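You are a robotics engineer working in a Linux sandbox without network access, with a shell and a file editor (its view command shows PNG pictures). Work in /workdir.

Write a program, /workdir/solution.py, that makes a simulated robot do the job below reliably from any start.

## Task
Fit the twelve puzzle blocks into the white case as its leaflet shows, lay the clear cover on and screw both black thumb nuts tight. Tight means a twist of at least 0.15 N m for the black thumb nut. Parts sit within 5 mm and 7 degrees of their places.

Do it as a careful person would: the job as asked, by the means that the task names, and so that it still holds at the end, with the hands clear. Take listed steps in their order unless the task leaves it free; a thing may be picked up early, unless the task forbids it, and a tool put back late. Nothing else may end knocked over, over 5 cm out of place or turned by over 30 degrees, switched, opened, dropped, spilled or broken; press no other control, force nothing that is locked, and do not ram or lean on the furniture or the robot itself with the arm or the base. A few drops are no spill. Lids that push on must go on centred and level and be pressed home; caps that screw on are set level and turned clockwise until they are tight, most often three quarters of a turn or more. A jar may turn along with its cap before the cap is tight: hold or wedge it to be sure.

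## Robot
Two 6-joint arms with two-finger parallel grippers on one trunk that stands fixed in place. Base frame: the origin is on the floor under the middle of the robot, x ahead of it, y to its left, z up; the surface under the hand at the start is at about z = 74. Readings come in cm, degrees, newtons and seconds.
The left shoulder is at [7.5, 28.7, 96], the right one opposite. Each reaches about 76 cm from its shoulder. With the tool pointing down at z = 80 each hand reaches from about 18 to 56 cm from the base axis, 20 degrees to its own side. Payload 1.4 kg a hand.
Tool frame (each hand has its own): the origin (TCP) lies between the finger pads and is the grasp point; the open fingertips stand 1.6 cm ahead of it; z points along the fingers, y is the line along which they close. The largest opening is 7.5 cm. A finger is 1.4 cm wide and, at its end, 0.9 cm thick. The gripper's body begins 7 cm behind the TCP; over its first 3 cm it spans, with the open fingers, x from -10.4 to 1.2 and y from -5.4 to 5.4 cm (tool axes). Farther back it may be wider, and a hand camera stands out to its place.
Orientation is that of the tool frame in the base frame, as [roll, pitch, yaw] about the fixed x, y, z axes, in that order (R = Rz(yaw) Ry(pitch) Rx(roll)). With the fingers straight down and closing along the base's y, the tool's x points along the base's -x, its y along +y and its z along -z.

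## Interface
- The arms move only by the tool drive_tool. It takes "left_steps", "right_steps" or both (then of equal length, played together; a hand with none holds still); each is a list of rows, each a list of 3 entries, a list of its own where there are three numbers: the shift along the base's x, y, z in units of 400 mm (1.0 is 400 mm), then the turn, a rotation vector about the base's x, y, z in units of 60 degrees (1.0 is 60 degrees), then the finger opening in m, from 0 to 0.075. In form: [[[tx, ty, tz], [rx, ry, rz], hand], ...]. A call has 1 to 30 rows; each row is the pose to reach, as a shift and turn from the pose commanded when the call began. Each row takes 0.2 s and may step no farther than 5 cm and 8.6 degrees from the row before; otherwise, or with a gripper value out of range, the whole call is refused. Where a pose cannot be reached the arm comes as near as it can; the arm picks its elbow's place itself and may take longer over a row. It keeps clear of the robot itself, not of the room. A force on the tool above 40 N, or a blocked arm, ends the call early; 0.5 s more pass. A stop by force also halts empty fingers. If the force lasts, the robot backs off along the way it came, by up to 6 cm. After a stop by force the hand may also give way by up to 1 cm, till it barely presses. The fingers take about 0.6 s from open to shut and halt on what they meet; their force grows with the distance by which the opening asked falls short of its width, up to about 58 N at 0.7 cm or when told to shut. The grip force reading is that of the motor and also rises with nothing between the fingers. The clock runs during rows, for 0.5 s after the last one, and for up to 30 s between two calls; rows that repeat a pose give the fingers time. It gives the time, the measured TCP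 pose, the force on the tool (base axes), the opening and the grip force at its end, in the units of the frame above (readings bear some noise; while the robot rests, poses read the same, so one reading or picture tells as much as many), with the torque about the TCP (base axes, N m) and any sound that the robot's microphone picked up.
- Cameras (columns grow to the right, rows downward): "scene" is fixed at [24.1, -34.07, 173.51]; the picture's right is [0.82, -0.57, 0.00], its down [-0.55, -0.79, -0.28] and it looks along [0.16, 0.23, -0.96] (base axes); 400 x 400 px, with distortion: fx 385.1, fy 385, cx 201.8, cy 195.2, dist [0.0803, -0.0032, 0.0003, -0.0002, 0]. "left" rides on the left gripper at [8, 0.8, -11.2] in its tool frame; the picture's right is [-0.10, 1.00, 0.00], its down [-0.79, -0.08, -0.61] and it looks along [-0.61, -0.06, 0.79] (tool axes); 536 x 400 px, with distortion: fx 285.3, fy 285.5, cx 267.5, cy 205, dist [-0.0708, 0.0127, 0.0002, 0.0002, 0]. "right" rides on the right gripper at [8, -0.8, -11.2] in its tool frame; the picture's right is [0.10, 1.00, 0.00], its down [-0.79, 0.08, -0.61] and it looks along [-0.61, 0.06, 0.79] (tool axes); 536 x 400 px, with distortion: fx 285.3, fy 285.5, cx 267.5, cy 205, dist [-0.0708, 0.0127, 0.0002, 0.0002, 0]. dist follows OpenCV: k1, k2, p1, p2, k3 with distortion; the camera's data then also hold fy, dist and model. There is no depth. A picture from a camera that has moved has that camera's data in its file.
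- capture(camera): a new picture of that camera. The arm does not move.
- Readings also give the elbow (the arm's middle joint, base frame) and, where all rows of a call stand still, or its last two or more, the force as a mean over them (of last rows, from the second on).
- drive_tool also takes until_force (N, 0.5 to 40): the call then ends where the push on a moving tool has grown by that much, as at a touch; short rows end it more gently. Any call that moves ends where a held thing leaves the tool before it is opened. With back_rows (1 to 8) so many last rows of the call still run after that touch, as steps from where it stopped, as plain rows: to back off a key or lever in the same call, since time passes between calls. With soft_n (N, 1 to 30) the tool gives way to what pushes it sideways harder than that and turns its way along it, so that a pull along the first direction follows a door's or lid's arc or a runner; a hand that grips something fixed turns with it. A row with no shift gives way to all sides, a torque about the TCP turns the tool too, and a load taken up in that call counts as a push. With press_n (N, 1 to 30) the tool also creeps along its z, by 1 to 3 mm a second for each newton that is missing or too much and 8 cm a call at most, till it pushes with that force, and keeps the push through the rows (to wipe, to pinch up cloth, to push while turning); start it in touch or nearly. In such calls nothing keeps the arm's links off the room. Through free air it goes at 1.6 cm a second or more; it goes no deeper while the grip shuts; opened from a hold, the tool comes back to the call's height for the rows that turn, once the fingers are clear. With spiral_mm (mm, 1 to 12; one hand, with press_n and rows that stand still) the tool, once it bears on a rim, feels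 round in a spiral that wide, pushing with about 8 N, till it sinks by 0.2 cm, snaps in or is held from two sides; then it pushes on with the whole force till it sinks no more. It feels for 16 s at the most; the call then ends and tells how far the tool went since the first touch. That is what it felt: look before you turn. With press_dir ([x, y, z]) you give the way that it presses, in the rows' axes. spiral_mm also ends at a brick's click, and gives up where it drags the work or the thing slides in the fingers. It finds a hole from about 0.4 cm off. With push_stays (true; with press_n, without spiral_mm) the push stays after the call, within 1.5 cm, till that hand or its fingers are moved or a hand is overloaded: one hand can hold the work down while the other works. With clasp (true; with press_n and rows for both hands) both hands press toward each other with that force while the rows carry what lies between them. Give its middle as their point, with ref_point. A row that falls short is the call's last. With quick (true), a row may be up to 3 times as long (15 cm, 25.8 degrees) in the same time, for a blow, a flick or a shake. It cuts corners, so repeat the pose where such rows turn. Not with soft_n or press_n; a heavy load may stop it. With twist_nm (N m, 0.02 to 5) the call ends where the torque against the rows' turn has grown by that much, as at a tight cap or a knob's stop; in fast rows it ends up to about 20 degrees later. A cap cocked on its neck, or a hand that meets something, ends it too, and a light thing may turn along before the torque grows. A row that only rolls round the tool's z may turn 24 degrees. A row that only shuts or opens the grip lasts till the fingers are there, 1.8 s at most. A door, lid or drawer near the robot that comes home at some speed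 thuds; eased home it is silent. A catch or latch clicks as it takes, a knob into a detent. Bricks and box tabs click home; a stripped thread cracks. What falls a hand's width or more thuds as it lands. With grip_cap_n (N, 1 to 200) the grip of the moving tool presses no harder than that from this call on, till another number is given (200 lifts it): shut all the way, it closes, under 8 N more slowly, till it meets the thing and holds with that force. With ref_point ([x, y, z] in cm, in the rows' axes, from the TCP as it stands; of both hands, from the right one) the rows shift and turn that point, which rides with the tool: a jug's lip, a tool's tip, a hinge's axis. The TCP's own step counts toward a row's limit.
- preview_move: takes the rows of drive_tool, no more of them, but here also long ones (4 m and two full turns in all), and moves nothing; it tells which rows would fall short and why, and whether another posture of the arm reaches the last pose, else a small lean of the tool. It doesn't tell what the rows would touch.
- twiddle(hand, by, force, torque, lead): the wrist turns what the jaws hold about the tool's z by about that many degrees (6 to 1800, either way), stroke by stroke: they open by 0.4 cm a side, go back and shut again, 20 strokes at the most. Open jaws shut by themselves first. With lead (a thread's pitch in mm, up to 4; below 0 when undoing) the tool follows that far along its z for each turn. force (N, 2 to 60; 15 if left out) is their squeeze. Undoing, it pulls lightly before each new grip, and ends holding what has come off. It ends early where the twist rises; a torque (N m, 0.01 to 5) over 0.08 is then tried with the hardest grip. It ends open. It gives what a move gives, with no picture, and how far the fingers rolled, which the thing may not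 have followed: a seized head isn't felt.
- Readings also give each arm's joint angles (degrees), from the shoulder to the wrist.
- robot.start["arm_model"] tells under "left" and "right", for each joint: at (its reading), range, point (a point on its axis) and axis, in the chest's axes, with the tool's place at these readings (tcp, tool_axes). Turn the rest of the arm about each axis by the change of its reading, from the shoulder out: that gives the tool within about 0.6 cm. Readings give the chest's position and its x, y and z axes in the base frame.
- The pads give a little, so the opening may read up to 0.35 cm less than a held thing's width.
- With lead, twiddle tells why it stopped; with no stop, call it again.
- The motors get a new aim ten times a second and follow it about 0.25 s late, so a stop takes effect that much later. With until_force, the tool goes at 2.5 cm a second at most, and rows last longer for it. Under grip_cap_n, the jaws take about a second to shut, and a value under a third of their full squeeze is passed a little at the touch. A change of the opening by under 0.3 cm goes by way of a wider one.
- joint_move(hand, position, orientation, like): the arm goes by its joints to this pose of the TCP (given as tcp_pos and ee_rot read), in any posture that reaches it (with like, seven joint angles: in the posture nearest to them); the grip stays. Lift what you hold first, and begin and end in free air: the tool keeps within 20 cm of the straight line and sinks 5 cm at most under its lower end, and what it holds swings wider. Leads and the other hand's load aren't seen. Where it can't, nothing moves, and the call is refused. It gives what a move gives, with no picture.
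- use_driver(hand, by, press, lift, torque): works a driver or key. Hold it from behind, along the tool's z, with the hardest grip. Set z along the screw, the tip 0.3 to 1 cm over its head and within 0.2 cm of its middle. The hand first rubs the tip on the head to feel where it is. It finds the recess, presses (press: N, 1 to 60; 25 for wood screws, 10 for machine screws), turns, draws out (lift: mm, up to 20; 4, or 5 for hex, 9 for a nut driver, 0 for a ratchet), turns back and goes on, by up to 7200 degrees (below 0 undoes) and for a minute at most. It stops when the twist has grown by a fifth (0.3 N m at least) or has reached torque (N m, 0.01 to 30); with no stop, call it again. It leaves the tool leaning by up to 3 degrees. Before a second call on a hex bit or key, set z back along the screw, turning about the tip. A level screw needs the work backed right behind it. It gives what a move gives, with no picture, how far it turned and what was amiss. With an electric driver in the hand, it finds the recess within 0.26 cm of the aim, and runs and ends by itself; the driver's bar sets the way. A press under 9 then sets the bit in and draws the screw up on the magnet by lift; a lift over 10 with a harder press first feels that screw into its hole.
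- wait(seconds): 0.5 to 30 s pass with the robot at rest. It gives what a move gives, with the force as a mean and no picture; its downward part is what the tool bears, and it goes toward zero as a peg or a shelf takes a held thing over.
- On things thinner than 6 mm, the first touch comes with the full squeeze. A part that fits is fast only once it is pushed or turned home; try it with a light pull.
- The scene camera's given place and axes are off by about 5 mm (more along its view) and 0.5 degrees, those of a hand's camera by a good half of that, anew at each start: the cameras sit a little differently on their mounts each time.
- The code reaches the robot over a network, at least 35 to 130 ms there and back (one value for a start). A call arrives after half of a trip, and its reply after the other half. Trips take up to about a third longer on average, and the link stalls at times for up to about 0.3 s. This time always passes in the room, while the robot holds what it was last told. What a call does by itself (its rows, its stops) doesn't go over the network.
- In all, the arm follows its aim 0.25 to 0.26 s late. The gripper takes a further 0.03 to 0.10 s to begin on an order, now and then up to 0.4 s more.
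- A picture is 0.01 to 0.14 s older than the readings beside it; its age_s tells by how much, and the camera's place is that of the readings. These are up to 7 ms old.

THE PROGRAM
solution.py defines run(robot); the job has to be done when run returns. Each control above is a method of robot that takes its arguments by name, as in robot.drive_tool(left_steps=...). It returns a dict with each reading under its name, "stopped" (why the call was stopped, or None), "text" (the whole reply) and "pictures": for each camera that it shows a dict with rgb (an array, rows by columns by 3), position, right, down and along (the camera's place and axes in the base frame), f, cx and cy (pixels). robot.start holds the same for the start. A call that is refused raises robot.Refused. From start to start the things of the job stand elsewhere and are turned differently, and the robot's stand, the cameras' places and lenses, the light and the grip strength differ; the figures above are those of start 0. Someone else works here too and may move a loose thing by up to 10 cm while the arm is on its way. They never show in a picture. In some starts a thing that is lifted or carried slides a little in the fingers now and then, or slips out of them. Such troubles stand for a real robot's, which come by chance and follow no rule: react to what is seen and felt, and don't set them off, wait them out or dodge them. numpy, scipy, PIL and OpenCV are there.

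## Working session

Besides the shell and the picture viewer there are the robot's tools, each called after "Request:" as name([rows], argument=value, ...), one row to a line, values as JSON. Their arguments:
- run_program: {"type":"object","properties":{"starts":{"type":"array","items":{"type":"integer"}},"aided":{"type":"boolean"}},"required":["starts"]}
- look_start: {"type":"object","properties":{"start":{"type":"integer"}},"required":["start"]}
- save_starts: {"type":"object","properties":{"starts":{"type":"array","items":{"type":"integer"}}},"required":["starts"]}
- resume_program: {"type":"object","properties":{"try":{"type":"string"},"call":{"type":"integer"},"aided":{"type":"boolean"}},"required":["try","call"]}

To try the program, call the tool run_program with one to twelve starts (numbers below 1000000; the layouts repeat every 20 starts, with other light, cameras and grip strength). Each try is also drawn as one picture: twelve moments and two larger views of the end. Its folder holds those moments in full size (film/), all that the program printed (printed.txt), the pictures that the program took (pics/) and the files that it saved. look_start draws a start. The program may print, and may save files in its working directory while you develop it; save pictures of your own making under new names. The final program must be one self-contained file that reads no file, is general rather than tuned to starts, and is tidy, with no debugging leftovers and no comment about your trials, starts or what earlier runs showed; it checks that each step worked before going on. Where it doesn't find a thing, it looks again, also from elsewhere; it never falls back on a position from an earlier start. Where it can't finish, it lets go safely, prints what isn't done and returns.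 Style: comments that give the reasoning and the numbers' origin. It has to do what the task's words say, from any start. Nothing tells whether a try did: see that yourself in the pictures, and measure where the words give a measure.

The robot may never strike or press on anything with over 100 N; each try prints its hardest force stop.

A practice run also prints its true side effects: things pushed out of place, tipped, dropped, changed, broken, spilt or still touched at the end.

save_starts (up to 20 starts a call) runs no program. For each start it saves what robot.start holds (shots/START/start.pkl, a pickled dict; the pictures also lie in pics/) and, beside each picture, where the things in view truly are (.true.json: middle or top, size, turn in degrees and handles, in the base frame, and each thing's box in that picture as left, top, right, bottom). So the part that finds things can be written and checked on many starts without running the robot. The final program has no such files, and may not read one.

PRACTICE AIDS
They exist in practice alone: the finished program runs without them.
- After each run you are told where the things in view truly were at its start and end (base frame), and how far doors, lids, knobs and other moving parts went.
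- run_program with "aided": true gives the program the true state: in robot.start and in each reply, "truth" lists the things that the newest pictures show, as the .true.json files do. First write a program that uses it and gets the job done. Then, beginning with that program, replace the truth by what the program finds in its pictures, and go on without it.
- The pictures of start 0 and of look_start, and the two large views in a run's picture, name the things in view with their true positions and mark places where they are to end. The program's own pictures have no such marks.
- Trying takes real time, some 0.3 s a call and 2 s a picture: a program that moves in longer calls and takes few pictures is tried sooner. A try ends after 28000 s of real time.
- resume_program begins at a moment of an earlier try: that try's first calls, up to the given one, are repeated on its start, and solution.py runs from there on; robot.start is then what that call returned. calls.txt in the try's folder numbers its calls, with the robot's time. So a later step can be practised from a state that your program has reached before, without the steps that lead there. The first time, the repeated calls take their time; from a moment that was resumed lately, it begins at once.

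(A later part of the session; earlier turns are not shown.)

```bash
cd /workdir; cat s/a_geom.py s/b_shapes.py s/c_vision.py
```

```text
"""Fit twelve puzzle blocks into their case, lay the cover on and screw down two thumb nuts.

The blocks have 1 mm of play, while the arms' readings are off by up to a centimetre and several
degrees. So everything is measured with the hand cameras: the edges of known shapes are fitted to
each picture, and one Kalman filter holds both the poses of the things and the errors of the arms.
Each transfer is planned against a collision model, watched, and checked once it is done.

Units are cm, degrees and newtons; only rotation vectors are in radians. A pose is a 4 x 4 matrix.
"""
import collections
import contextlib
import copy
import functools
import itertools

import cv2
import numpy as np
from scipy.ndimage import gaussian_filter1d

TABLE = 74.0                        # height of the bench, from the robot's description
UP = np.array([0.0, 0.0, 1.0])
DOWN = np.diag([-1.0, 1.0, -1.0])   # the tool with its fingers straight down


# ------------------------------------------------------------------------------------ geometry

def rx(angle):
    c, s = np.cos(np.radians(angle)), np.sin(np.radians(angle))
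    return np.array([[1, 0, 0], [0, c, -s], [0, s, c]])


def ry(angle):
    c, s = np.cos(np.radians(angle)), np.sin(np.radians(angle))
    return np.array([[c, 0, s], [0, 1, 0], [-s, 0, c]])


def rz(angle):
    c, s = np.cos(np.radians(angle)), np.sin(np.radians(angle))
    return np.array([[c, -s, 0], [s, c, 0], [0, 0, 1]])


def pose(rotation, position):
    T = np.eye(4)
    T[:3, :3], T[:3, 3] = rotation, position
    return T


def level(x, y, z, yaw=0.0):
    return pose(rz(yaw), (x, y, z))


def tool_at(x, y, z, yaw=0.0, tilt=0.0):
    """A tool pose whose fingers lean from straight down toward a heading."""
    return pose(rz(yaw) @ ry(-tilt) @ DOWN, (x, y, z))


def inverse(T):
    return pose(T[:3, :3].T, -T[:3, 3] @ T[:3, :3])


def apply(T, points):
    return points @ T[:3, :3].T + T[:3, 3]


def shifted(T, shift):
    return pose(T[:3, :3], T[:3, 3] + shift)


def nudged(T, twist):
    """T shifted by twist[:3] and turned about its own origin by twist[3:], in its parent's axes."""
    return pose(cv2.Rodrigues(np.array(twist[3:], float))[0] @ T[:3, :3], T[:3, 3] + twist[:3])


def gap(A, B):
    """The twist that nudges A onto B."""
    R = B[:3, :3] @ A[:3, :3].T
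    # OpenCV rounds the tiniest turns to nothing; for those the skew part is exact enough.
    turn = (R - R.T)[[2, 0, 1], [1, 2, 0]] / 2 if R.trace() > 2.9999 else cv2.Rodrigues(R)[0].ravel()
    return np.concatenate([B[:3, 3] - A[:3, 3], turn])


def distance(A, B):
    return np.linalg.norm(A[:3, 3] - B[:3, 3])


def angle_between(A, B):
    return np.degrees(np.linalg.norm(gap(A, B)[3:]))


def bearing(vector):
    return np.degrees(np.arctan2(vector[1], vector[0]))


def heading(T):
    return bearing(T[:3, 0])


def lean(T):
    return np.degrees(np.arccos(np.clip(T[2, 2], -1, 1)))


def wrap(angle, period=360):
    return (angle + period / 2) % period - period / 2


def unit(vectors):
    return vectors / (np.linalg.norm(vectors, axis=-1, keepdims=True) + 1e-12)


def grid(*axes):
    return np.stack(np.meshgrid(*axes, indexing='ij'), -1).astype(float)


# ---------------------------------------------------------------------------------- kinematics

# Closed form of the chain in robot.start["arm_model"]. The joints are azimuth, shoulder, elbow,
# wrist pitch, wrist yaw and roll. The TCP lies 4.4 cm off the roll axis.
SHOULDERS = {'left': np.array([6.0, 30.0, 96.0]), 'right': np.array([6.0, -30.0, 96.0])}
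OFFSET, UPPER_ARM, FOREARM, WRIST, ELBOW_BEND = 2.0, 26.4, 25.224, 7.4, 13.76
TCP_FROM_WRIST = np.array([4.4, 0.0, 16.633])
Q_MIN = np.array([-148.0, -88.0, 20.0, -88.0, -88.0, -118.0])
Q_MAX = np.array([148.0, 118.0, 175.0, 88.0, 88.0, 118.0])


def link_angles(q):
    return np.radians([q[1], q[1] + q[2] - ELBOW_BEND, q[1] + q[2] + q[3]])


def joint_points(side, q):
    """Where the elbow, the wrist's pitch joint and its yaw joint are."""
    angles, lengths = link_angles(q), np.array([UPPER_ARM, FOREARM, WRIST])
    out, up = OFFSET + np.cumsum(lengths * np.sin(angles)), np.cumsum(lengths * np.cos(angles))
    azimuth = np.radians(q[0])
    return SHOULDERS[side] + np.c_[out * np.cos(azimuth), out * np.sin(azimuth), up]


def forward(side, q):
    R = rz(q[0]) @ ry(q[1] + q[2] + q[3]) @ rx(q[4]) @ rz(q[5])
    return pose(R, joint_points(side, q)[2] + R @ TCP_FROM_WRIST)


def backward(side, T):
    """Joint angles for a tool pose. Beyond reach the elbow comes out straight, under its limit."""
    wrist = T[:3, 3] - T[:3, :3] @ TCP_FROM_WRIST - SHOULDERS[side]
    azimuth = bearing(wrist)
    M = rz(-azimuth) @ T[:3, :3]
    pitch = np.arctan2(M[0, 2], M[2, 2]) % (2 * np.pi)
    out = np.hypot(*wrist[:2]) - OFFSET - WRIST * np.sin(pitch)
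    up = wrist[2] - WRIST * np.cos(pitch)
    elbow = np.arccos(np.clip((out ** 2 + up ** 2 - UPPER_ARM ** 2 - FOREARM ** 2)
                              / (2 * UPPER_ARM * FOREARM), -1, 1))
    shoulder = np.arctan2(out, up) - np.arctan2(FOREARM * np.sin(elbow),
                                                UPPER_ARM + FOREARM * np.cos(elbow))
    shoulder, elbow, pitch = np.degrees([shoulder, elbow, pitch]) + [0, ELBOW_BEND, 0]
    return np.array([azimuth, shoulder, elbow, pitch - shoulder - elbow,
                     np.degrees(np.arcsin(np.clip(-M[1, 2], -1, 1))), bearing([M[1, 1], M[1, 0]])])


def joint_margin(q):
    return np.minimum(q - Q_MIN, Q_MAX - q).min()


def joint_line(side, start, end):
    """Evenly spaced joint angles, about 3 cm or 6 degrees of the tool apart."""
    poses = [forward(side, q) for q in np.linspace(start, end, 5)]
    n = sum(max(distance(a, b) / 3, angle_between(a, b) / 6) for a, b in zip(poses, poses[1:]))
    # The last steps are shorter, or the soft joints would overshoot.
    n = int(n) + 1
    return [start + (end - start) * k / n for k in [*range(1, n), n - 0.4, n - 0.1, n]]


# -------------------------------------------------------------------------------------- shapes
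# All sizes were measured in hand camera pictures. A shape's origin is the middle of its underside.

RED, YELLOW, GREEN, BLUE, WHITE, BLACK, GLASS, BENCH, HAND = range(9)
TINTS = np.array([[190, 50, 38], [200, 160, 30], [75, 145, 35], [35, 85, 165], [200, 197, 192],
                  [40, 40, 40], [130, 135, 110], [185, 168, 143]], float)

# The leaflet's view from above, far row first, and the order of its steps. The blocks go by their
# usual pentomino letters.
LAYOUT = ['IPPYYYYVVV',
          'IPPXYLLLLV',
          'IPXXXFZZLV',
          'ITWXFFFZUU',
          'ITWWNNFZZU',
          'TTTWWNNNUU']
ORDER = 'IPVYXLZFTUNW'
COLOURS = dict(I=RED, Y=RED, F=RED, U=RED, L=YELLOW, T=YELLOW, N=YELLOW,
               P=GREEN, Z=GREEN, W=GREEN, X=BLUE, V=BLUE)
CELL, BLOCK_HEIGHT = 1.6, 1.8
INSET = 0.075       # a block's edge shows this far inside its cells: half the play, and a bevel
CHAMFER = 0.22      # lead-in round a block's underside
FLOOR, WALL, BOSS, STUD_TOP = 0.54, 1.47, 2.45, 3.9     # heights in the case
STUD_X = 9.8
PLATE, HANDLE_TOP = 0.45, 2.22                           # heights on the cover
NUT_RADIUS, NUT_WIDTH, NUT_HEIGHT = 1.27, 2.55, 1.55


def rectangle(x0, x1, y0, y1):
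    return np.array([[x0, y0], [x1, y0], [x1, y1], [x0, y1]], float)


def circle(radius, n):
    angles = np.arange(n) * 2 * np.pi / n
    return radius * np.c_[np.cos(angles), np.sin(angles)]


def prism_edges(outline, bottom, top, colour, rim_only=False, bevel=0.0):
    """Edges of a prism with an anticlockwise outline (clockwise for a hole), and of a bevel under it.

    An edge is (start, end, the normals of its two faces, the ways across those faces), and a colour.
    """
    edges = []
    points = np.c_[outline, np.zeros(len(outline))]
    for a, b, c in zip(points, np.roll(points, -1, 0), np.roll(points, -2, 0)):
        along, onward = unit(b - a), unit(c - b)
        out = np.cross(along, UP)
        side = (top - bottom) * UP
        edges.append([a + top * UP, b + top * UP, UP, out, -out, -side])
        if not rim_only:
            under, across = (unit(out - UP), -bevel * (out + UP)) if bevel else (-UP, -out)
            edges.append([a + bottom * UP, b + bottom * UP, out, under, side, across])
            if bevel:
                foot = bottom * UP + across
                edges.append([a + foot + bevel * along, b + foot - bevel * along, under, -UP, -across, -out])
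            if onward @ out < 0:
                edges.append([b + bottom * UP, b + top * UP, out, np.cross(onward, UP),
                              -along, onward])
    return [(edge, colour) for edge in edges]


class Shape:
    """Boxes (low and high corner) that hide and hit other things, and edges to fit in pictures."""

    def __init__(self, colour, boxes, edges=(), period=360, is_round=False):
        self.colour, self.period, self.is_round = colour, period, is_round
        self.boxes = np.array(boxes, float)
        self.edges = np.array([edge for edge, _ in edges]).reshape(-1, 6, 3)
        self.edge_colours = np.array([colour for _, colour in edges])
        self.low, self.high = self.boxes[:, 0].min(0), self.boxes[:, 1].max(0)
        self.radius = np.linalg.norm(np.maximum(-self.low, self.high)[:2])
        if is_round:
            self.radius = self.high[0]
            self.hulls = [np.array([[*p, z] for p in circle(box[1, 0], 16) for z in box[:, 2]])
                          for box in self.boxes]
        else:
            self.hulls = [grid(*box.T).reshape(-1, 3) for box in self.boxes]
        self.corners = np.vstack(self.hulls)
        self.stances = [np.eye(4)]      # the ways in which it can lie on the bench

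    def distances(self, points):
        """How far points in the shape's own frame are from it; negative inside."""
        middle, half = self.boxes.mean(1), np.diff(self.boxes, axis=1)[:, 0] / 2
        beyond = np.abs(points[:, None] - middle) - half
        if self.is_round:
            beyond[..., 0] = np.linalg.norm(points[:, None, :2], axis=2) - half[:, 0]
            beyond[..., 1] = -np.inf
        return (np.linalg.norm(np.maximum(beyond, 0), axis=2) + np.minimum(beyond.max(2), 0)).min(1)


class Block(Shape):
    def __init__(self, letter):
        cells = np.array([[column - 4.5, 2.5 - row] for row, line in enumerate(LAYOUT)
                          for column, c in enumerate(line) if c == letter])
        middle = (cells.min(0) + cells.max(0)) / 2
        cells -= middle
        filled = {tuple(cell) for cell in cells}
        self.cells = cells * CELL
        self.home = level(*middle * CELL, FLOOR)        # its place in the case
        self.outline = self.walk_round(filled)
        self.sides = [(np.r_[cell * CELL + (CELL / 2 - 0.05) * out, 0], np.r_[out, 0])
                      for cell in cells for out in np.round(circle(1, 4))
                      if tuple(cell + out) not in filled]
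        spans = [(a, b) for a in cells for b in cells if (a <= b).all()
                 and ((cells >= a) & (cells <= b)).all(1).sum() == np.prod(b - a + 1)]
        largest = [(a, b) for a, b in spans
                   if sum((c <= a).all() and (d >= b).all() for c, d in spans) == 1]
        half = CELL / 2 - INSET
        boxes = [[[*(a * CELL - half), CHAMFER], [*(b * CELL + half), BLOCK_HEIGHT]]
                 for a, b in largest]
        period = (90 if filled == {(-y, x) for x, y in filled} else
                  180 if filled == {(-x, -y) for x, y in filled} else 360)
        colour = COLOURS[letter]
        super().__init__(colour, boxes,
                         prism_edges(self.outline, CHAMFER, BLOCK_HEIGHT, colour, bevel=CHAMFER), period)
        self.stances += self.stances_on_sides()
        # Overturned, a block with a mirror line looks and fits as it did before.
        if letter not in 'ITUVWX':
            self.stances.append(pose(rx(180), BLOCK_HEIGHT * UP))

    def stances_on_sides(self):
        """It can stand on those edges of its hull that have its weight low over them."""
        hull = cv2.convexHull(np.float32(self.outline))[:, 0]
        weight = np.r_[self.cells.mean(0), BLOCK_HEIGHT / 2]
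        for a, b in zip(hull, np.roll(hull, -1, 0)):
            R = rx(90) @ rz(-bearing(b - a))
            along, _, height = R @ (weight - [*a, 0])
            if 0 < along < np.linalg.norm(b - a) and height < 3:
                yield pose(R, height * UP - R @ weight)

    @staticmethod
    def walk_round(filled):
        ways = {}
        for x, y in filled:
            for dx, dy in (1, 0), (0, 1), (-1, 0), (0, -1):
                if (x + dx, y + dy) not in filled:
                    ways[x + (dx + dy) / 2, y + (dy - dx) / 2] = np.array([-dy, dx])
        point, last, outline = np.array(min(ways)), np.array([0, -1]), []
        for _ in ways:
            way = ways[tuple(point)]
            if (way != last).any():
                inward = np.array([-way[1] - last[1], way[0] + last[0]])
                outline.append(point * CELL + INSET * inward)
            point, last = point + way, way
        return np.array(outline)


def places_for(block):
    """The poses in the case at which a block fills its cells."""
    return [block.home @ level(0, 0, 0, yaw) for yaw in range(0, 360, block.period)]


def case_shape():
    x, y, inner_x, inner_y, bevel = 10.99, 5.55, 8.06, 4.89, 0.17
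    boxes = [[[-x, -y, 0], [x, y, FLOOR]]]
    edges = (prism_edges(rectangle(-x, x, -y, y), 0, WALL, WHITE, True)
             + prism_edges(rectangle(-inner_x, inner_x, -inner_y, inner_y)[::-1], 0, WALL - bevel,
                           WHITE, True))
    for s in -1, 1:
        boxes += [np.sort(np.array(box) * [s, s, 1], axis=0) for box in (
            [[-x, inner_y, 0], [x, y, WALL - bevel]], [[-x, inner_y + 2 * bevel, 0], [x, y, WALL]],
            [[inner_x, -y, 0], [x, y, WALL - bevel]], [[9.11, -3.97, 0], [10.77, 3.97, BOSS]],
            [[STUD_X - 0.3, -0.3, 0], [STUD_X + 0.3, 0.3, STUD_TOP]])]
        edges += prism_edges(s * rectangle(9.11, 10.77, -3.97, 3.97), 0, BOSS, WHITE, True)
    return Shape(WHITE, boxes, edges, 180)


BLOCKS = {letter: Block(letter) for letter in ORDER}
CASE = case_shape()
HANDLE_X, HANDLE_Y = 2.16, 0.67
# The cover's boxes hold only its handle, since the clear plate hides nothing.
COVER = Shape(BLACK, [[[-HANDLE_X, -HANDLE_Y, PLATE], [HANDLE_X, HANDLE_Y, HANDLE_TOP]]],
              prism_edges(rectangle(-HANDLE_X, HANDLE_X, -HANDLE_Y, HANDLE_Y), PLATE, HANDLE_TOP,
                          BLACK)
              + prism_edges(rectangle(-11, 11, -5.4, 5.4), 0.07, PLATE, GLASS), 180)
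COVER_PLATE = Shape(GLASS, [[[-11, -5.4, 0], [11, 5.4, PLATE]]])
NUT_DISC = 0.56     # the knurled disc stands on a narrower hub
NUT = Shape(BLACK, [[[-NUT_RADIUS, -NUT_RADIUS, NUT_DISC], [NUT_RADIUS, NUT_RADIUS, NUT_HEIGHT]]],
            prism_edges(circle(NUT_RADIUS, 24), NUT_DISC, NUT_HEIGHT, BLACK)
            + prism_edges(circle(0.32, 10)[::-1], 0, NUT_HEIGHT, BLACK, True), is_round=True)
< truncated lines 351-516 >
...hord) * np.sqrt(np.abs(chord))
                enter[:, 0], leave[:, 0] = middle - half, middle + half
            enter = enter.max(1)
            hit = (enter <= leave.min(1)) & (enter > 0) & (enter < depth[near])
            depth[near[hit]], which[near[hit]] = enter[hit], i
    return depth, which


class Edges:
    """Points every 4 pixels along the visible edges of some bodies, and where the picture has them.

    Each point has its body's number, its place in the camera's frame, a normal in the picture that
    points into its face, the offset along it at which an edge was found, and a weight (0: none).
    """

    def __init__(self, view, bodies, screens, up, reach):
        self.view = view
        self.lay_out(bodies, screens, up)
        self.offset = self.weight = self.telling = None
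        if len(self.body):
            self.measure(reach)

    def lay_out(self, bodies, screens, up):
        view = self.view
        body = np.concatenate([np.full(len(s.edges), i) for i, (s, _) in enumerate(bodies)])
        colour = np.concatenate([s.edge_colours for s, _ in bodies])
        curved = np.array([s.is_round for s, _ in bodies])[body]
        edges = np.vstack([s.edges @ T[:3, :3].T + np.outer([1, 1, 0, 0, 0, 0], T[:3, 3])
                           for s, T in bodies])
        # An edge with one face in view is an outline. With two it is a crease, which shows only
        # where one of them faces up into the light and the other does not. Overhangs are too dark.
        upward = edges[:, 2:4] @ up
        faces = (np.einsum('nfi,ni->nf', edges[:, 2:4], edges[:, 0]) < 0) & (upward > -0.5)
        crease = faces.all(1)
        second = np.where(crease, upward[:, 1] > upward[:, 0], faces[:, 1])
        inward = np.where(second[:, None], edges[:, 5], edges[:, 4])
        usable = faces.any(1) & (edges[:, :2, 2].max(1) > 4)
        usable &= ~crease | (np.abs(upward[:, 0] - upward[:, 1]) > 0.5) & (colour != GLASS)
        start, span = edges[:, 0], edges[:, 1] - edges[:, 0]
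        middle = start + span / 2
        length = 10 * np.linalg.norm(view.project(middle + span / 10) - view.project(middle), axis=1)
        length = np.clip(length, 1e-3, 400)
        end = np.where(curved, 0, 2.5)          # corners are blurred, so they are left out
        count = np.where(usable, np.ceil((length - 2 * end - 1) / 4), 0).clip(0).astype(int)
        e = np.repeat(np.arange(len(edges)), count)
        k = np.arange(len(e)) - np.repeat(np.cumsum(count) - count, count)
        share = (end[e] + (k + 0.5) / count[e] * (length - 2 * end)[e]) / length[e]
        place = start[e] + span[e] * share[:, None]
        pixel = view.project(place)
        inside = (place[:, 2] > 4) & (pixel > 4).all(1) & (pixel < view.size - 5).all(1)
        e, place, pixel = e[inside], place[inside], pixel[inside]
        self.body = body[e]
        if not len(e):
            return
        normal = unit(view.project(place + 0.01 * unit(span[e])) - pixel)[:, ::-1] * [-1, 1]
        breadth = 100 * ((view.project(place + 0.01 * inward[e]) - pixel) * normal).sum(1)
        normal *= np.sign(breadth + 1e-12)[:, None]
        beside = pixel[:, None] + np.array([0, 2.5, -2.5])[:, None] * normal[:, None]
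        rays = view.rays(beside.reshape(-1, 2))
        rays[::3] = place / place[:, 2:]
        depth, which = (a.reshape(-1, 3) for a in cast(bodies + screens, rays))
        own = which == self.body[:, None]
        clear = depth > place[:, 2:] - 0.03
        keep = clear[:, 0] & (clear | own).all(1) & (own[:, 2] | ~crease[e])
        keep &= (view.labels_at(beside) != HAND).all(1)
        # The edge of a narrow face blurs into the next. A toppled block may show no better ones.
        toppled = np.array([T[:3, 2] @ up < 0.5 for _, T in bodies])[self.body]
        keep &= (np.abs(breadth) > 4) | (colour[e] == GLASS) | toppled
        behind = np.array([s.colour for s, _ in bodies + screens] + [BENCH])[which[:, 2]]
        # The clear plate shows only against the bench, and a colour against itself only as a lit
        # face against a shaded one.
        keep &= (colour[e] != GLASS) | (which[:, 1:] < 0).all(1)
        keep &= (colour[e] != behind) | (np.where(second, upward[:, 1], upward[:, 0])[e] > 0.7)
        self.body, self.place, self.pixel, self.normal, self.colour, self.behind, self.curved = (
            a[keep] for a in (self.body, place, pixel, normal, colour[e], behind, curved[e]))

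    def measure(self, reach):
        view, colour, behind = self.view, self.colour, self.behind
        steps = np.arange(-reach - 3, reach + 3.01, 0.5)
        line = self.pixel[:, None] + steps[None, :, None] * self.normal[:, None]
        across = self.normal[:, None, ::-1] * [-1, 1]
        rgb = view.rgb.astype(np.float32)
        profile = sum(sample(rgb, line + k * across) for k in (-1.2, 0, 1.2)) / 3
        # Each edge is sought in a mix of the channels that rises toward its face. For paint that
        # is the part of its colour which the background lacks, so shadows make no edge.
        tint, other = view.tints[colour], unit(view.tints[behind])
        mix = tint - (tint * other).sum(1, keepdims=True) * other
        mix[colour == WHITE] = np.where((behind == BLUE)[colour == WHITE, None], [1, 0, 0], UP)
        mix[colour == BLACK] = -1
        mix[colour == GLASS] = [-1, 0.9, 0]
        alike = (colour == behind) & (colour != WHITE)
        mix[alike] = tint[alike]
        rise = 2 * gaussian_filter1d(np.einsum('nsc,nc->ns', profile, unit(mix)), 1.2, order=1)
        k = np.arange(5, len(steps) - 5)
        labels, value = view.labels_at(line), profile.max(2)
        inner, outer = labels[:, k + 5], labels[:, k - 5]
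        colour, behind, alike = colour[:, None], behind[:, None], alike[:, None]
        fits = np.select(
            [colour <= BLUE, colour == WHITE, colour == GLASS],
            [(inner == colour) & ((outer == colour) == alike),
             (inner == BENCH) & ((outer > BLUE) | (behind <= BLUE)),
             (inner == BENCH) & (outer == BENCH)],
            (inner > BLUE) & np.where(alike, value[:, k + 5] < 120,
                                      value[:, k + 5] < 0.7 * value[:, k - 5]))
        peak = (rise[:, k] >= rise[:, k - 1]) & (rise[:, k] > rise[:, k + 1]) & (rise[:, k] > 2.5)
        score = np.where(peak & fits & (inner != HAND) & (outer != HAND),
                         np.sqrt(np.abs(rise[:, k])) * np.exp(-0.5 * (steps[k] / reach) ** 2), 0)
        rows, best = np.arange(len(score)), k[score.argmax(1)]
        self.offset = steps[best] + 0.5 * vertex(*(rise[rows, best + i] for i in (-1, 0, 1)))
        self.weight = (score.max(1) > 0) * np.clip(rise[rows, best] / 8, 0, 1)
        # A point that is not found speaks against its body, unless it cannot be expected to show:
        # a crease, the clear plate, or a nut's glossy rim in deep shade.
        middle = len(steps) // 2
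        faint = (self.colour == GLASS) | self.curved & (value[:, middle - 8:middle + 8].max(1) <= 90)
        self.telling = ~alike[:, 0] & ((self.weight > 0) | ~faint)


def vertex(before, at, after):
    """Where the parabola through three samples peaks, in steps from the middle one."""
    return 0.5 * np.clip((before - after) / np.minimum(before - 2 * at + after, -1e-6), -1, 1)


def fit_mount(views, told):
    """The camera's true pose on the gripper, from the outline of the empty fingers.

    It is told some 3 mm off, which would go straight into every grasp.
    """
    chain = np.array([[-3.88, 0, -3.06], [-1.52, 0, 0.54], [-0.49, 0, TIP], [0.57, 0, TIP],
                      [0.57, 0.27, TIP], [0.57, 0.75, -1.12], [0.6, 1.97, -4.06]])
    outline = np.vstack([np.hstack([a + (b - a) * (np.arange(n)[:, None] + 0.5) / n,
                                    np.tile(b - a, (n, 1))])
                         for a, b, n in zip(chain, chain[1:], (10, 3, 2, 1, 10, 10))])

    def outline_in(view, mount):
        points = np.vstack([(outline[:, :3] + [0, view.opening / 2, 0]) * [1, s, 1] for s in (1, -1)])
        ways = np.vstack([outline[:, 3:] * [s, 1, s] for s in (1, -1)])
        points, ways = apply(inverse(mount), points), ways @ mount[:3, :3]
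        pixels = view.project(points)
        return points, pixels, unit(view.project(points + 0.01 * ways) - pixels)[:, ::-1] * [-1, 1]

    shifts = grid(*[np.arange(-1.05, 1.06, 0.15)] * 3).reshape(-1, 3)
    score = -0.02 * len(views) * (shifts ** 2).sum(1)
    for view in views:
        points, _, normals = outline_in(view, told)
        pixels = view.project(points - (shifts @ told[:3, :3])[:, None])
        dark = np.float32(view.label == BLACK)
        score += (sample(dark, pixels + 2.5 * normals) - sample(dark, pixels - 2.5 * normals)).mean(1)
    # Unknowns: the mount's twist, and how far blur makes dark things look thinner (pixels).
    x = np.r_[shifts[score.argmax()], np.zeros(4)]
    prior = np.diag(np.array([0.3, 0.3, 0.3, 0.005, 0.005, 0.005, 0.3]) ** -2.0)
    for reach in 6, 4, 3, 2, 2:
        mount, H, b = nudged(told, x[:6]), prior.copy(), -prior @ x
        for view in views:
            points, pixels, normals = outline_in(view, mount)
            steps = np.arange(-reach - 3, reach + 3.01, 0.5)
            value = sample(np.float32(view.rgb.max(2)),
                           pixels[:, None] + steps[None, :, None] * normals[:, None])
            fall = -2 * gaussian_filter1d(value, 1.0, order=1)
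            rows, best = np.arange(len(fall)), 6 + fall[:, 6:-6].argmax(1)
            offset = steps[best] + 0.5 * vertex(*(fall[rows, best + i] for i in (-1, 0, 1))) - x[6]
            weight = ((fall[rows, best] > 12) & (value[rows, best + 5] < 80)) \
                / (1 + (offset / (0.3 * reach)) ** 2)
            g = view.gradients(points, normals) @ mount[:3, :3].T
            J = np.c_[-g, -np.cross(points @ mount[:3, :3].T, g), np.ones(len(g))]
            H, b = H + J.T @ (weight[:, None] * J), b + J.T @ (weight * offset)
        x = x + np.linalg.solve(H, b)
    return nudged(told, x[:6])


def find_bench(views, case):
    """The frames of the leaflet and of the bench, from the white paper and the yellow tape."""
    slope = ry(LEAFLET_LEAN)[:, 2]

    def contrast(mask_of, inside, outside):
        total = 0
        for view in views:
            to_camera = inverse(view.arm.true_pose(view.q, view.arm.errors) @ view.arm.mount)
            mask = np.float32(np.where(view.label == HAND, np.nan, mask_of(view)))
            a, b = (sample(mask, view.project(apply(to_camera, np.hstack(points))), outside=np.nan)
                    for points in (inside, outside))
            total = total + np.nansum(a - b, 1)
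        return total

    def white(view):
        return view.blueness() > view.arm.bench_blueness + 0.07

    xs, ys = case[0, 3] + np.arange(16, 33, 0.2), case[1, 3] + np.arange(-14, 14, 0.2)
    foot = grid(xs, case[1, 3] + np.arange(-14, 15), [TABLE])[:, :, 0]
    x = xs[contrast(white, [foot + (0.5 + d) * slope for d in (0.4, 1, 2)],
                    [foot - [d, 0, 0] for d in (0.4, 1, 2)]).argmax()]
    middle = grid([x], ys, [TABLE])[0] + np.arange(1, 16, 0.5)[:, None] * slope
    y = ys[contrast(white, [middle + [0, d, 0] for d in (20, 20.6, -20, -20.6)],
                    [middle + [0, d, 0] for d in (22, 21.4, -22, -21.4)]).argmax()]
    ys = y + np.arange(-8, 8, 0.2)
    tape = grid(x + np.arange(-32, 8, 0.5), ys + TAPE_Y, [TABLE])[:, :, 0].swapaxes(0, 1)
    middle = ys[contrast(lambda view: view.label == YELLOW, [tape + [0, d, 0] for d in (0.3, -0.3)],
                         [tape + [0, d, 0] for d in (1.3, -1.3)]).argmax()]
    return level(x, y, TABLE), level(x, middle, TABLE)


def match(view, camera, likeness, shapes, middle, reach, pixel_size, stance=None):
    """The best (score up to 1, shape, pose) for some shapes lying flat within reach of middle.

    Given a stance, they are tried in that instead, and through half a turn only.

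    The picture is laid onto the plane of the shapes' tops and compared with their silhouettes:
    the inside has to have the colour, and a band of 3 pixels round it should not.
    """
    eye, plane = camera[:3, 3], middle[2] + min(shapes[0].high[2], BLOCK_HEIGHT)
    half = int((max(shape.radius for shape in shapes) + 2.5) / pixel_size)
    slack = int(reach / pixel_size)
    axis = np.arange(-half - slack, half + slack + 1) * pixel_size
    points = grid(middle[0] + axis, middle[1] + axis, [plane])[:, :, 0]
    patch = sample(likeness, view.project(apply(inverse(camera), points)))
    band = cv2.getStructuringElement(cv2.MORPH_ELLIPSE, (7, 7))

    def place(shape, yaw):
        T = level(*middle, yaw) if stance is None else level(*middle, yaw) @ stance
        mask = np.zeros((2 * half + 1,) * 2, np.uint8)
        for hull in shape.hulls:
            rays = apply(T, hull) - eye
            spots = eye + rays * (plane - eye[2]) / rays[:, 2:] - middle
            fill_hull(mask, spots[:, 1::-1] / pixel_size + half)
        template = np.float32(1.5 * mask - 0.5 * cv2.dilate(mask, band))
        scores = cv2.matchTemplate(patch, template / np.abs(template).sum(), cv2.TM_CCORR)
        _, score, _, (j, i) = cv2.minMaxLoc(scores)
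        return score, shape, shifted(T, [(i - slack) * pixel_size, (j - slack) * pixel_size, 0])

    def turned(shape):
        if shape.is_round:
            return place(shape, 0)
        step = 6 if shape is CASE else 18
        yaw = max(range(0, shape.period if stance is None else 180, step),
                  key=lambda yaw: place(shape, yaw)[0])
        return max((place(shape, yaw + step * k / 4) for k in range(-2, 3)), key=lambda hit: hit[0])

    return max(map(turned, shapes), key=lambda hit: hit[0])


def climb(score, best, steps, tries):
    """The vector near a first one that has the best score: a random search in shrinking steps."""
    random, top = np.random.default_rng(0), score(best)
    for scale in np.geomspace(1.5, 0.05, tries):
        guess = best + scale * random.normal(0, steps)
        found = score(guess)
        if found > top:
            top, best = found, guess
    return best


def blobs(view, camera, mask, height, whole_only):
    """Middles (on the plane at that height) and areas in cm^2 of the patches in a mask."""
    count, numbers, stats, middles = cv2.connectedComponentsWithStats(np.uint8(mask))
    rim = cv2.dilate(np.uint8(view.label == HAND), np.ones((3, 3)), borderValue=1) > 0
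    cut = set(numbers[rim].tolist()) if whole_only else ()
    for number, area, pixel in zip(range(count), stats[:, cv2.CC_STAT_AREA], middles):
        if number and area > 40 and number not in cut:
            ray = camera[:3, :3] @ view.rays(pixel[None])[0]
            # Flatter than 22 degrees, the sides of a thing hide too much of its outline.
            if unit(ray)[2] < -0.37:
                depth = (height - camera[2, 3]) / ray[2]
                yield camera[:3, 3] + depth * ray, area * (depth / view.focal[0]) ** 2 / -ray[2]
```

```bash
cd /workdir; sed -n 175,219p s/b_shapes.py; sed -n 1,130p s/c_vision.py
```

```text
COVER_PLATE = Shape(GLASS, [[[-11, -5.4, 0], [11, 5.4, PLATE]]])
NUT_DISC = 0.56     # the knurled disc stands on a narrower hub
NUT = Shape(BLACK, [[[-NUT_RADIUS, -NUT_RADIUS, NUT_DISC], [NUT_RADIUS, NUT_RADIUS, NUT_HEIGHT]]],
            prism_edges(circle(NUT_RADIUS, 24), NUT_DISC, NUT_HEIGHT, BLACK)
            + prism_edges(circle(0.32, 10)[::-1], 0, NUT_HEIGHT, BLACK, True), is_round=True)


def surface_points(shape):
    """Points along the edges of a shape, no more than 5 mm apart."""
    return np.vstack([np.linspace(a, b, int(np.linalg.norm(b - a) / 0.5) + 1, endpoint=False)
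                      for a, b in shape.edges[:, :2]])


@functools.cache
def footprint(shape):
    """Points under 1 cm apart all over a shape's underside."""
    boxes = (COVER_PLATE if shape is COVER else shape).boxes
    return np.vstack([grid(*[np.linspace(a, b, int(b - a) + 2) for a, b in box.T[:2]], [0]).reshape(-1, 3)
                      for box in boxes])


# The leaflet is 42 cm wide and leans back by 18 degrees. It is given in that leaning frame, from
# the middle of its foot. Its left and right edges are taken to run on to the wall.
LEAFLET_LEAN = 18
LEAFLET = Shape(WHITE, [[[0, -21, 0], [14, 21, 36]]])
# The bench's frame has its origin level with that foot, 35.5 cm left of the yellow tape: midway
# between the tape and the bench's left edge. The next job's leaflet and parts lie beyond the tape.
TAPE_Y = -35.5
NEXT_LEAFLET = Shape(WHITE, [[[1, -90, 0], [14, -38.5, 45]]])
ROOM = Shape(BENCH, [[[16, -99, 0], [30, 99, 99]], [[-45, 47, -9], [30, 60, 99]],    # wall, rack
                     [[-35, -99, 0], [16, -38.3, 1.8]], [[-35, -99, 0], [16, -44, 8]]])

# Cross sections of a finger from its tip up: tool z, x from, x to, thickness.
TIP = 1.6
FINGER = np.array([[TIP, -0.49, 0.57, 0.27], [0.54, -1.52, 0.57, 0.47], [-1.12, -2.61, 0.57, 0.75],
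                   [-4.06, -4.54, 0.6, 1.97], [-5.2, -5.4, 0.6, 2.4], [-7.0, -6.7, 0.8, 2.4]])
PALM = np.array([[-9.0, -4.8, -11.0], [0.7, 4.8, -6.3]])


def finger_sections(opening):
    """Corners of the sections in the tool frame, by finger, section and corner."""
    return np.array([[[[x, s * (opening / 2 + y), z] for x in (x0, x1) for y in (0, thickness)]
                      for z, x0, x1, thickness in FINGER] for s in (-1, 1)])


# -------------------------------------------------------------------------------------- vision

class View:
    """One picture of a hand camera, with each pixel sorted by its colour."""

    def __init__(self, picture, arm):
        self.arm, self.opening = arm, arm.opening
        self.rgb = picture['rgb']
        self.size = np.array(self.rgb.shape[1::-1])
        self.focal = np.array([picture['f'], picture['fy']])
        self.centre = np.array([picture['cx'], picture['cy']])
        self.lens = np.array(picture['dist'], float)
        self.q = backward(arm.side, read_camera(picture) @ inverse(arm.told_mount))
        # The limits of saturation are those of a pixel that is half paint and half bench; the bench
        # itself stays under 0.4 and yellowish, whatever the colour cast.
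        hue, saturation, value = cv2.split(cv2.cvtColor(self.smooth() / 255, cv2.COLOR_RGB2HSV))
        hue = (hue + 30) % 360 - 30
        self.label = np.where(value < 0.3, BLACK, BENCH).astype(np.uint8)
        for colour, (low, high, least) in enumerate([(-15, 20, 0.52), (30, 62, 0.52),
                                                     (76, 130, 0.44), (195, 240, 0.33)]):
            self.label[(hue > low) & (hue < high) & (saturation > least)
                       & (saturation * value > 0.09)] = colour
        self.tints = TINTS.copy()
        for colour in range(4):
            core = cv2.erode(np.uint8(self.label == colour), np.ones((5, 5))) > 0
            if core.sum() > 100:
                self.tints[colour] = np.median(self.rgb[core], 0)

    def smooth(self):
        return cv2.GaussianBlur(self.rgb.astype(np.float32), (0, 0), 0.7)

    def project(self, points):
        """Pixels of points in the camera's frame, with OpenCV's model of distortion."""
        x = points[..., :2] / np.maximum(points[..., 2:], 1e-3)
        squares = np.minimum(x * x, 2.5)        # the polynomial folds back far outside the picture
        r = squares.sum(-1, keepdims=True)
        k = self.lens
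        return (x * (1 + k[0] * r + k[1] * r * r) + 2 * x[..., :1] * x[..., 1:] * k[2:4]
                + (r + 2 * squares) * k[[3, 2]]) * self.focal + self.centre

    def rays(self, pixels):
        rays = np.c_[(pixels - self.centre) / self.focal, np.ones(len(pixels))]
        for _ in range(4):
            rays[:, :2] += (pixels - self.project(rays)) / self.focal
        return rays

    def gradients(self, points, normals):
        """How many pixels along the normals the points move for each cm in the camera's frame."""
        pixels = self.project(points)
        return np.stack([((self.project(points + step) - pixels) * normals).sum(1) / 1e-3
                         for step in np.eye(3) * 1e-3], 1)

    def labels_at(self, pixels):
        return sample(self.label, pixels, cv2.INTER_NEAREST, HAND)

    def silhouette(self, hulls, grow=0):
        """Mask of convex sets of points in the camera's frame."""
        mask = np.zeros(self.label.shape, np.uint8)
        for hull in hulls:
            if hull[:, 2].min() > 1:
                fill_hull(mask, self.project(hull).clip(-2000, 2000))
        return cv2.dilate(mask, np.ones((2 * grow + 1, 2 * grow + 1))) > 0

    def cover(self, likeness, shape, T):
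        """The sum of a likeness over the silhouette of a shape at a pose in the camera's frame."""
        return likeness[self.silhouette([apply(T, hull) for hull in shape.hulls])].sum()

    def hide_hand(self):
        sections = finger_sections(self.opening)
        hulls = [finger[i:i + 2].reshape(-1, 3) for finger in sections
                 for i in range(len(FINGER) - 1)] + [grid(*PALM.T).reshape(-1, 3)]
        to_camera = inverse(self.arm.mount)
        self.label[self.silhouette([apply(to_camera, hull) for hull in hulls], 2)] = HAND

    def blueness(self):
        rgb = self.smooth() + 1
        return np.log(rgb[..., 2] / rgb[..., 0])

    def likeness(self, colour):
        """Image of how well each pixel suits a colour: 1 yes, -1 no, 0 hidden by the hand."""
        suits = self.label == colour
        if colour > BLUE:
            value, bluer = self.smooth().max(2), self.blueness() - self.arm.bench_blueness
            bench = value[(self.label == BENCH) & (np.abs(bluer) < 0.05)]
            value /= np.percentile(bench, 70) if len(bench) > 2000 else 170
            # White is some 15 % bluer than the beige bench; the floor is too, but far darker.
            # Gloss lifts black to at most half the brightness of the bench. Deep shade and the
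            # floor are that dark too, but wider than the 70 pixels that a nut spans at most.
            around = cv2.morphologyEx(np.where(self.label == HAND, 2, value), cv2.MORPH_CLOSE,
                                      np.ones((71, 71)))
            suits = (self.label > BLUE) & ((bluer > 0.08) & (value > 0.75) if colour == WHITE
                                           else (value < 0.55) & (value < 0.6 * around))
        return np.where(self.label == HAND, 0, np.where(suits, 1, -1)).astype(np.float32)


def read_camera(picture):
    u, _, vt = np.linalg.svd(np.c_[picture['right'], picture['down'], picture['along']])
    return pose(u @ vt, picture['position'])


def sample(image, pixels, mode=cv2.INTER_LINEAR, outside=0):
    pixels = pixels.astype(np.float32).clip(-1e4, 1e4)
    return cv2.remap(image, pixels[..., 0], pixels[..., 1], mode, borderValue=outside)


def fill_hull(mask, points):
    hull = cv2.convexHull(np.round(points * 8).astype(np.int32))
    cv2.fillConvexPoly(mask, hull, 1, shift=3)


def cast(bodies, rays):
    """Depth and number of the body that each ray hits. A body is a shape and its camera pose."""
    depth, which = np.full(len(rays), np.inf), np.full(len(rays), -1)
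    for i, (shape, T) in enumerate(bodies):
        origin, ways = -T[:3, 3] @ T[:3, :3], rays @ T[:3, :3] + 1e-12
        a, b = (shape.low - origin) / ways, (shape.high - origin) / ways
        near = np.nonzero(np.minimum(a, b).max(1) <= np.maximum(a, b).min(1))[0]
        ways = ways[near]
        for low, high in shape.boxes:
            a, b = (low - origin) / ways, (high - origin) / ways
            enter, leave = np.minimum(a, b), np.maximum(a, b)
            if shape.is_round:
                squared = (ways[:, :2] ** 2).sum(1)
                middle = -ways[:, :2] @ origin[:2] / squared
                chord = middle ** 2 - (origin[:2] @ origin[:2] - high[0] ** 2) / squared
                half = np.sign(chord) * np.sqrt(np.abs(chord))
                enter[:, 0], leave[:, 0] = middle - half, middle + half
            enter = enter.max(1)
            hit = (enter <= leave.min(1)) & (enter > 0) & (enter < depth[near])
            depth[near[hit]], which[near[hit]] = enter[hit], i
```

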